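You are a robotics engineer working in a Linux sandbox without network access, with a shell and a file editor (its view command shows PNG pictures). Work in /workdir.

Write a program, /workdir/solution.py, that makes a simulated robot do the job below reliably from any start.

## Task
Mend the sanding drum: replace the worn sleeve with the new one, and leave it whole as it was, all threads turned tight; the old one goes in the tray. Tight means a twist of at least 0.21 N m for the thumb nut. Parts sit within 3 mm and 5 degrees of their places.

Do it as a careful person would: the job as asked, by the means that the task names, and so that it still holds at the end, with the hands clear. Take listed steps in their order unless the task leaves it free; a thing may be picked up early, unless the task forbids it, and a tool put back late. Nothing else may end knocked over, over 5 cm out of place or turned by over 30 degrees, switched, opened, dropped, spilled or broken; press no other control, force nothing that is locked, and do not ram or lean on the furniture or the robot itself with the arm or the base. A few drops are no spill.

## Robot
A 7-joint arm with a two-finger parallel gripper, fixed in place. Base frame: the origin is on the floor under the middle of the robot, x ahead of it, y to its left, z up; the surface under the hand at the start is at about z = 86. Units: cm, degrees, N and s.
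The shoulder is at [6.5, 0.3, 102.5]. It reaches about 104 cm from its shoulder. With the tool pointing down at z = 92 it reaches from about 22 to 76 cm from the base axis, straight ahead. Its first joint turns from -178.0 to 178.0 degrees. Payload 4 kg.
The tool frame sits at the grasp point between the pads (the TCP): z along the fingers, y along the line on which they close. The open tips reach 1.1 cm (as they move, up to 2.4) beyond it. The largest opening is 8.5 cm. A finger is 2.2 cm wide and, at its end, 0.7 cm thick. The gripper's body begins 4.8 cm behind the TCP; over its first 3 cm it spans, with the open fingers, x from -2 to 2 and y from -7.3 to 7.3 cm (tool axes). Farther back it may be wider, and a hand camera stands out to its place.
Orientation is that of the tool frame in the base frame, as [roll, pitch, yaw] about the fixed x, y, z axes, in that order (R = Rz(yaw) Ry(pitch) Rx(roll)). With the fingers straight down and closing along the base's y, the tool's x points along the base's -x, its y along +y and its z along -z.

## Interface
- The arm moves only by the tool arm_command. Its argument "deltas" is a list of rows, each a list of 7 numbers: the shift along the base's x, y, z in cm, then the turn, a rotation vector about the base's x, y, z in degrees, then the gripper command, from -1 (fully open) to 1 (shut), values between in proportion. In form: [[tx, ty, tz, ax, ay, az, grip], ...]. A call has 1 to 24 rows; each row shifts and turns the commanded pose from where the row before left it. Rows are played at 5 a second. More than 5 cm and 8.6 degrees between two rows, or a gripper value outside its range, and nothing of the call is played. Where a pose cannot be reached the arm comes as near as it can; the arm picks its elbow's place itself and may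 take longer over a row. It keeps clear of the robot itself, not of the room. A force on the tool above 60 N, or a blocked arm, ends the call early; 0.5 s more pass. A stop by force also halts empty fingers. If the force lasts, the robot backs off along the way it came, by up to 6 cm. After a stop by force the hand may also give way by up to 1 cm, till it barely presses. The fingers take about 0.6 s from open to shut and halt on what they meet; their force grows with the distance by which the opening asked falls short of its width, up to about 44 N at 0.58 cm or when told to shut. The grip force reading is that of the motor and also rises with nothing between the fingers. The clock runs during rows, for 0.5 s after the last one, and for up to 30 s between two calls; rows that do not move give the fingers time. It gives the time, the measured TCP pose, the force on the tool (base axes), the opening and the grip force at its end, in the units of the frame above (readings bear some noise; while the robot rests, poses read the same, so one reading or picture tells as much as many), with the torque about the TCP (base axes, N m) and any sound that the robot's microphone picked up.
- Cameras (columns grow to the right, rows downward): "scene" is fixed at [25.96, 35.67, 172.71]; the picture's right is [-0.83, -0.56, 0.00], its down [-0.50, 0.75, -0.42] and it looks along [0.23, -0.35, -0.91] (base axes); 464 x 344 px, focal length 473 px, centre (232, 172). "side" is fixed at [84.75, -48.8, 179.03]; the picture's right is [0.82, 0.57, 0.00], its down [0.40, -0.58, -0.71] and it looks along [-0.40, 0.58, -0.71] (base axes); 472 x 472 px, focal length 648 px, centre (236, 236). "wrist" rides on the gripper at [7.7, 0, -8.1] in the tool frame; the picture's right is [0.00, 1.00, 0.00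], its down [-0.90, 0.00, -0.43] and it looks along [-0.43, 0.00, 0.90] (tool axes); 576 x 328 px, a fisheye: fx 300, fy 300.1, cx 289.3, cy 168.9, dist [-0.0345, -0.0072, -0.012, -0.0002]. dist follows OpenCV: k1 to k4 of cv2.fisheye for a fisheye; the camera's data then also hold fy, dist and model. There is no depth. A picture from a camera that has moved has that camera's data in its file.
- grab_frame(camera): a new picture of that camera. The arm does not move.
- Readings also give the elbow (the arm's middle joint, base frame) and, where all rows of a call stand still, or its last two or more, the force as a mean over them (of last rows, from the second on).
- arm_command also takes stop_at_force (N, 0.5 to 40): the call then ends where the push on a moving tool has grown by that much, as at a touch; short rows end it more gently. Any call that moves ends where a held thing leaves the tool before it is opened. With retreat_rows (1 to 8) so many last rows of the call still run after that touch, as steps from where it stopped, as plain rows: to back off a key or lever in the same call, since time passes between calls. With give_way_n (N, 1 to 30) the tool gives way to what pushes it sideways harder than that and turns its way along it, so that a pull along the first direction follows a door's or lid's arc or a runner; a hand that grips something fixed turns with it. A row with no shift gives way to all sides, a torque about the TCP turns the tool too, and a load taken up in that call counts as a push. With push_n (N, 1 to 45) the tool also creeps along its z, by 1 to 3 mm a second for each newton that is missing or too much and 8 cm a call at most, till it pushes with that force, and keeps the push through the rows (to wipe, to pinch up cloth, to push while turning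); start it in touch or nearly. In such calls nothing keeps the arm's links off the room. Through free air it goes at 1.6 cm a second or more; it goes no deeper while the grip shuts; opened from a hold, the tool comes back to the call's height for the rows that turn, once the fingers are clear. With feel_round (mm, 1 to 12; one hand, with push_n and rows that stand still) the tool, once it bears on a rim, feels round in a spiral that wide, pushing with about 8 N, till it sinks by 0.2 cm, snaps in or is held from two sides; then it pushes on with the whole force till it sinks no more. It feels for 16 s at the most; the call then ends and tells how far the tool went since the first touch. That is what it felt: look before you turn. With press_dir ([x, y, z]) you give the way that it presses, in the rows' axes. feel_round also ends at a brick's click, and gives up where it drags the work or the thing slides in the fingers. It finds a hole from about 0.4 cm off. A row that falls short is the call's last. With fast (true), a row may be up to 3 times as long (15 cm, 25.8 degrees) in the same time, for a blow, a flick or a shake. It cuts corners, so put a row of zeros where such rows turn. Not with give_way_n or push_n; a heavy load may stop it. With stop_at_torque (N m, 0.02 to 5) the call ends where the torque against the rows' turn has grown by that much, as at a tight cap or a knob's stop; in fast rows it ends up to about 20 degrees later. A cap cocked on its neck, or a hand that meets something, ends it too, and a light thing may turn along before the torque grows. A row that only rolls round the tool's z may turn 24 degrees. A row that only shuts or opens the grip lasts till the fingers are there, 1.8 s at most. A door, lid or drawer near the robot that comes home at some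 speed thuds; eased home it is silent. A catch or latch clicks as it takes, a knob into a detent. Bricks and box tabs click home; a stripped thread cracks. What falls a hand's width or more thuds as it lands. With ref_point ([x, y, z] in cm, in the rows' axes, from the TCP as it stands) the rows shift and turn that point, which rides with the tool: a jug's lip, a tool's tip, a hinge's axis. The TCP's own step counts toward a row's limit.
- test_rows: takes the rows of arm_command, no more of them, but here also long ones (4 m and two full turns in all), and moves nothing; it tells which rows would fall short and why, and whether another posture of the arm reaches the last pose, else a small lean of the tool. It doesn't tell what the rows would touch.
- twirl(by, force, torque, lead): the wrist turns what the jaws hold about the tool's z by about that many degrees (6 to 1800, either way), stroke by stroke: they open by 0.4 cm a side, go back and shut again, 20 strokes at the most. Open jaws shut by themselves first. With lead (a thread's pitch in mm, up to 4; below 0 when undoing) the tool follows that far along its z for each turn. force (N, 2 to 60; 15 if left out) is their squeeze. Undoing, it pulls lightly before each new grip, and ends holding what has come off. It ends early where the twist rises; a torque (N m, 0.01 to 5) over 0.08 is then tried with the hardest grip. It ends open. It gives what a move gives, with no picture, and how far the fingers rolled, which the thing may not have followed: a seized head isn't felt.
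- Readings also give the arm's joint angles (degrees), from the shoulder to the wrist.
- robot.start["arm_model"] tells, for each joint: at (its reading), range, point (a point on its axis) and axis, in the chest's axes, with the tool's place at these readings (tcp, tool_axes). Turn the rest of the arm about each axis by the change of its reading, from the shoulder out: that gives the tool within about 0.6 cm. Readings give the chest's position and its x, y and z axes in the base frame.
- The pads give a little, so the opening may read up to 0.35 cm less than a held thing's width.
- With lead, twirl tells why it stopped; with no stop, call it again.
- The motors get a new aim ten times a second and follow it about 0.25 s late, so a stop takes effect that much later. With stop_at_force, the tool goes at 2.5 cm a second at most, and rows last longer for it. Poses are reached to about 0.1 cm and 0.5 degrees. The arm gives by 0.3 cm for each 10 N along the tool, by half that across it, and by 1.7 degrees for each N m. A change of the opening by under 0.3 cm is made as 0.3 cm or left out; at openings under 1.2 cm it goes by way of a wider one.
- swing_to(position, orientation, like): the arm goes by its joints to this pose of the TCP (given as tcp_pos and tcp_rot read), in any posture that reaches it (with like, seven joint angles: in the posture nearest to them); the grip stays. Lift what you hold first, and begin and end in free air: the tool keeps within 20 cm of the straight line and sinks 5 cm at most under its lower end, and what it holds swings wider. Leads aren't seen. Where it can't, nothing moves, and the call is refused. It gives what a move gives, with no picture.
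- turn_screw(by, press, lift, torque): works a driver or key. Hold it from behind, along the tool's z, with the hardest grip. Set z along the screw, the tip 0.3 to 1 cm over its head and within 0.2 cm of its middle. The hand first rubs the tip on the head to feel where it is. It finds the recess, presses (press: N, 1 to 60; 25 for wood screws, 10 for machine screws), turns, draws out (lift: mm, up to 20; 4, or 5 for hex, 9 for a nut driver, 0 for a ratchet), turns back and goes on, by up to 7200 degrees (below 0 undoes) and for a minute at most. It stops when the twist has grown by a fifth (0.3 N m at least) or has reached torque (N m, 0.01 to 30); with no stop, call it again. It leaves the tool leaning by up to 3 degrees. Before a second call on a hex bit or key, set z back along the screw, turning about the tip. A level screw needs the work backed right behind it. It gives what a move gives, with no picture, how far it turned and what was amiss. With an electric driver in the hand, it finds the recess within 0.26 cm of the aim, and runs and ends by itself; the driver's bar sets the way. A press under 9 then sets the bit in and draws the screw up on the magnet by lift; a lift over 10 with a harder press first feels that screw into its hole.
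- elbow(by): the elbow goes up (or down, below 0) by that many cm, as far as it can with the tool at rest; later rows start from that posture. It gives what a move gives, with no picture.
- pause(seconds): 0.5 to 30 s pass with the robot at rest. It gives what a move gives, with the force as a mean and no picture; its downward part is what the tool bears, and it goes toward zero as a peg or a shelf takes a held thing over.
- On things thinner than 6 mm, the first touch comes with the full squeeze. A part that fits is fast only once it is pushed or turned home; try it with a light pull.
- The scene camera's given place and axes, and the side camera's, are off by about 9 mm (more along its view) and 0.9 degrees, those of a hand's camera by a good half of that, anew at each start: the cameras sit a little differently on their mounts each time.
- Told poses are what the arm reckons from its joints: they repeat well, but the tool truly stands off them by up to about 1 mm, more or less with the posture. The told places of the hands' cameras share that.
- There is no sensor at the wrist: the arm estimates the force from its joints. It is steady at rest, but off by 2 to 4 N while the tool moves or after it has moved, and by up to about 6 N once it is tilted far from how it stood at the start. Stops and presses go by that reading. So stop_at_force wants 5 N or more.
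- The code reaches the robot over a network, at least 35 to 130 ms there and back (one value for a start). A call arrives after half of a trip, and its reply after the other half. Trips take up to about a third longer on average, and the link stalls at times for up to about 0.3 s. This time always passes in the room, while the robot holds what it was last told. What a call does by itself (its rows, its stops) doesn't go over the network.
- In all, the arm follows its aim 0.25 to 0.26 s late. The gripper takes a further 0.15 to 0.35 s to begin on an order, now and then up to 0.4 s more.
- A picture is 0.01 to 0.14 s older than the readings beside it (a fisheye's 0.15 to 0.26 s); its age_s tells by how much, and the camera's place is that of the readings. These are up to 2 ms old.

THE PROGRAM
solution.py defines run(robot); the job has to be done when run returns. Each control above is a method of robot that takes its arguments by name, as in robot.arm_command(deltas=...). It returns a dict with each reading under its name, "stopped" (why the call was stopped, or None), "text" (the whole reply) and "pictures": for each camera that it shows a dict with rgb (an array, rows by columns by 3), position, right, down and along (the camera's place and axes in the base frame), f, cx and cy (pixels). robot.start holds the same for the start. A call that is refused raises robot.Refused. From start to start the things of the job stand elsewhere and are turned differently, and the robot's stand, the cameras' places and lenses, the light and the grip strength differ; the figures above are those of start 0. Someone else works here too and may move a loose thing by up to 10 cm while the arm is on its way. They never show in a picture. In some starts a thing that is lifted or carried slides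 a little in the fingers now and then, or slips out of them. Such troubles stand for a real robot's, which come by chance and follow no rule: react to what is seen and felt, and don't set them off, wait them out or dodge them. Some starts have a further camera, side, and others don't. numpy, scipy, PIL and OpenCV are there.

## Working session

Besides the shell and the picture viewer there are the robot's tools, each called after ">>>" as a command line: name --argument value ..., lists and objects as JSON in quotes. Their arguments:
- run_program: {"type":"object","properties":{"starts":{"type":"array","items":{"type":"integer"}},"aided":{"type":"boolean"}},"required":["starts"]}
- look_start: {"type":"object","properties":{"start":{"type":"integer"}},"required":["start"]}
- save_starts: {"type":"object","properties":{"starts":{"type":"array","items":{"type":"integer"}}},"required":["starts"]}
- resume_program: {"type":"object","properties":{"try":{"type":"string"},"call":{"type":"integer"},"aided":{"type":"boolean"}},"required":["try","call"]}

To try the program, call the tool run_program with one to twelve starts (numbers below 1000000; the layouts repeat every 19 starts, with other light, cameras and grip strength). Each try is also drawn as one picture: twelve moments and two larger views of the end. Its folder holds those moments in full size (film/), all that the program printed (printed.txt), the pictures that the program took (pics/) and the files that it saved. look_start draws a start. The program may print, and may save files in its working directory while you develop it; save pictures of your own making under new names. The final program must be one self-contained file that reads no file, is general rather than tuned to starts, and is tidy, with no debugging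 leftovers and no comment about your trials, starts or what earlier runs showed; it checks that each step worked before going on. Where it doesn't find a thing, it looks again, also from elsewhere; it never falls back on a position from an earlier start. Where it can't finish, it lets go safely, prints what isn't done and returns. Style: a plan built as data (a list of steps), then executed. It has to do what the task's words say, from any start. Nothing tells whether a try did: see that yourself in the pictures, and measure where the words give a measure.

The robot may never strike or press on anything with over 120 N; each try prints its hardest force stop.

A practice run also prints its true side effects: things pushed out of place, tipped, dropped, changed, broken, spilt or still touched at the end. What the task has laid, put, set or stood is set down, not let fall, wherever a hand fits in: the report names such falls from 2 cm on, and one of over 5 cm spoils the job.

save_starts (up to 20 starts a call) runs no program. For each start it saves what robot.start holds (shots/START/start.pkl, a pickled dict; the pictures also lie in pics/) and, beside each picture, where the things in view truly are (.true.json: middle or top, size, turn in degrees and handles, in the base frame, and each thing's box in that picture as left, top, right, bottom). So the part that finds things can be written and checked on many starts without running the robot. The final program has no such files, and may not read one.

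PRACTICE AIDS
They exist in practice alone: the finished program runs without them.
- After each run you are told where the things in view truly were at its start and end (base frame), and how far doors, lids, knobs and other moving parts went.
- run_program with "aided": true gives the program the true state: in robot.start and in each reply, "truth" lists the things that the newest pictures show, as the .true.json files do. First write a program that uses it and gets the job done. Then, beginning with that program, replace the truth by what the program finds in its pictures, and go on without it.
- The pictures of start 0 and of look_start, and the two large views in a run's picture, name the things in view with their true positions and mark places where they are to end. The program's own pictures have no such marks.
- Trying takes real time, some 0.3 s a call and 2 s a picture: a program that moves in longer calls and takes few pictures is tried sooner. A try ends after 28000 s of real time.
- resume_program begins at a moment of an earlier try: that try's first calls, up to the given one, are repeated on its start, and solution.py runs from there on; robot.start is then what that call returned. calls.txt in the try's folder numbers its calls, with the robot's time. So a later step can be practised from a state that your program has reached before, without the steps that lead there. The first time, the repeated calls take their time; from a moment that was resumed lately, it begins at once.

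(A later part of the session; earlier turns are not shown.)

View /workdir/dev/t.png

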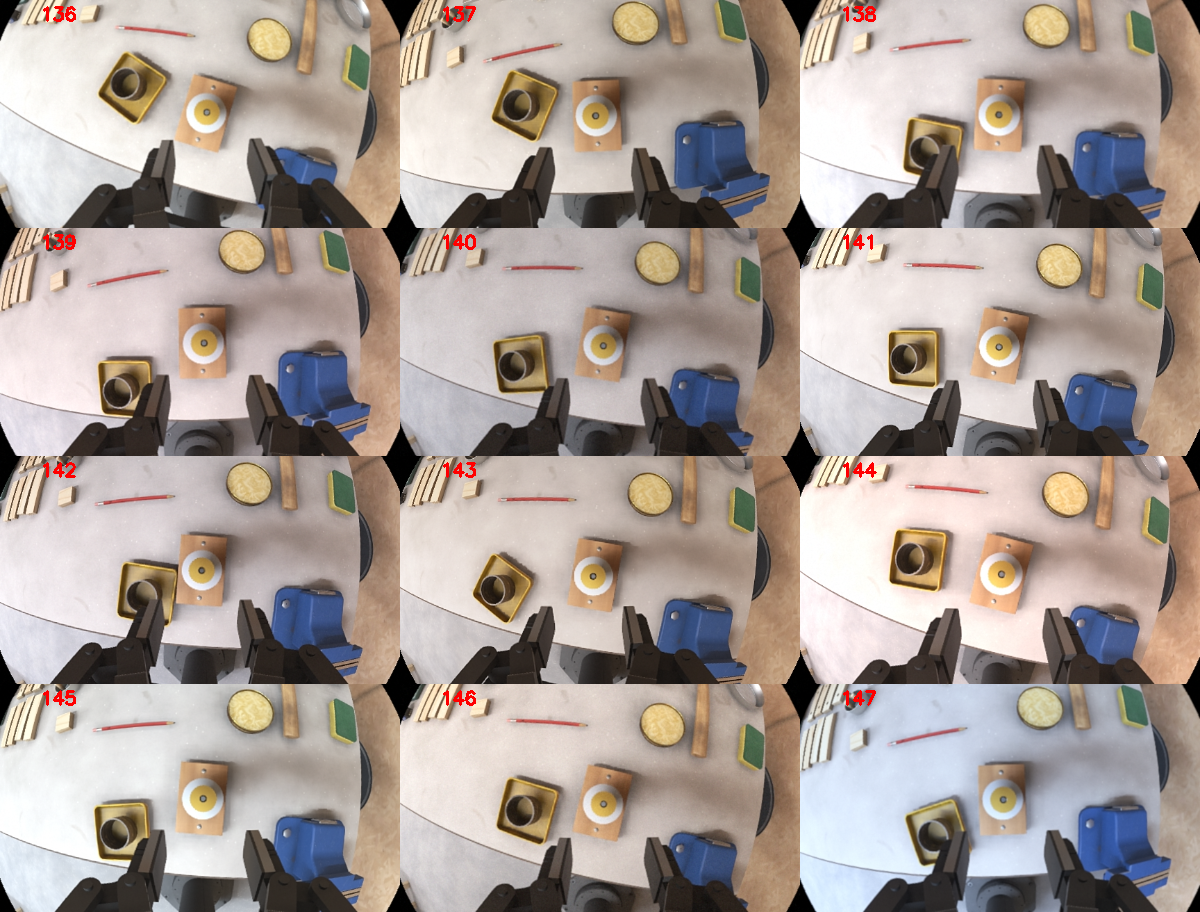

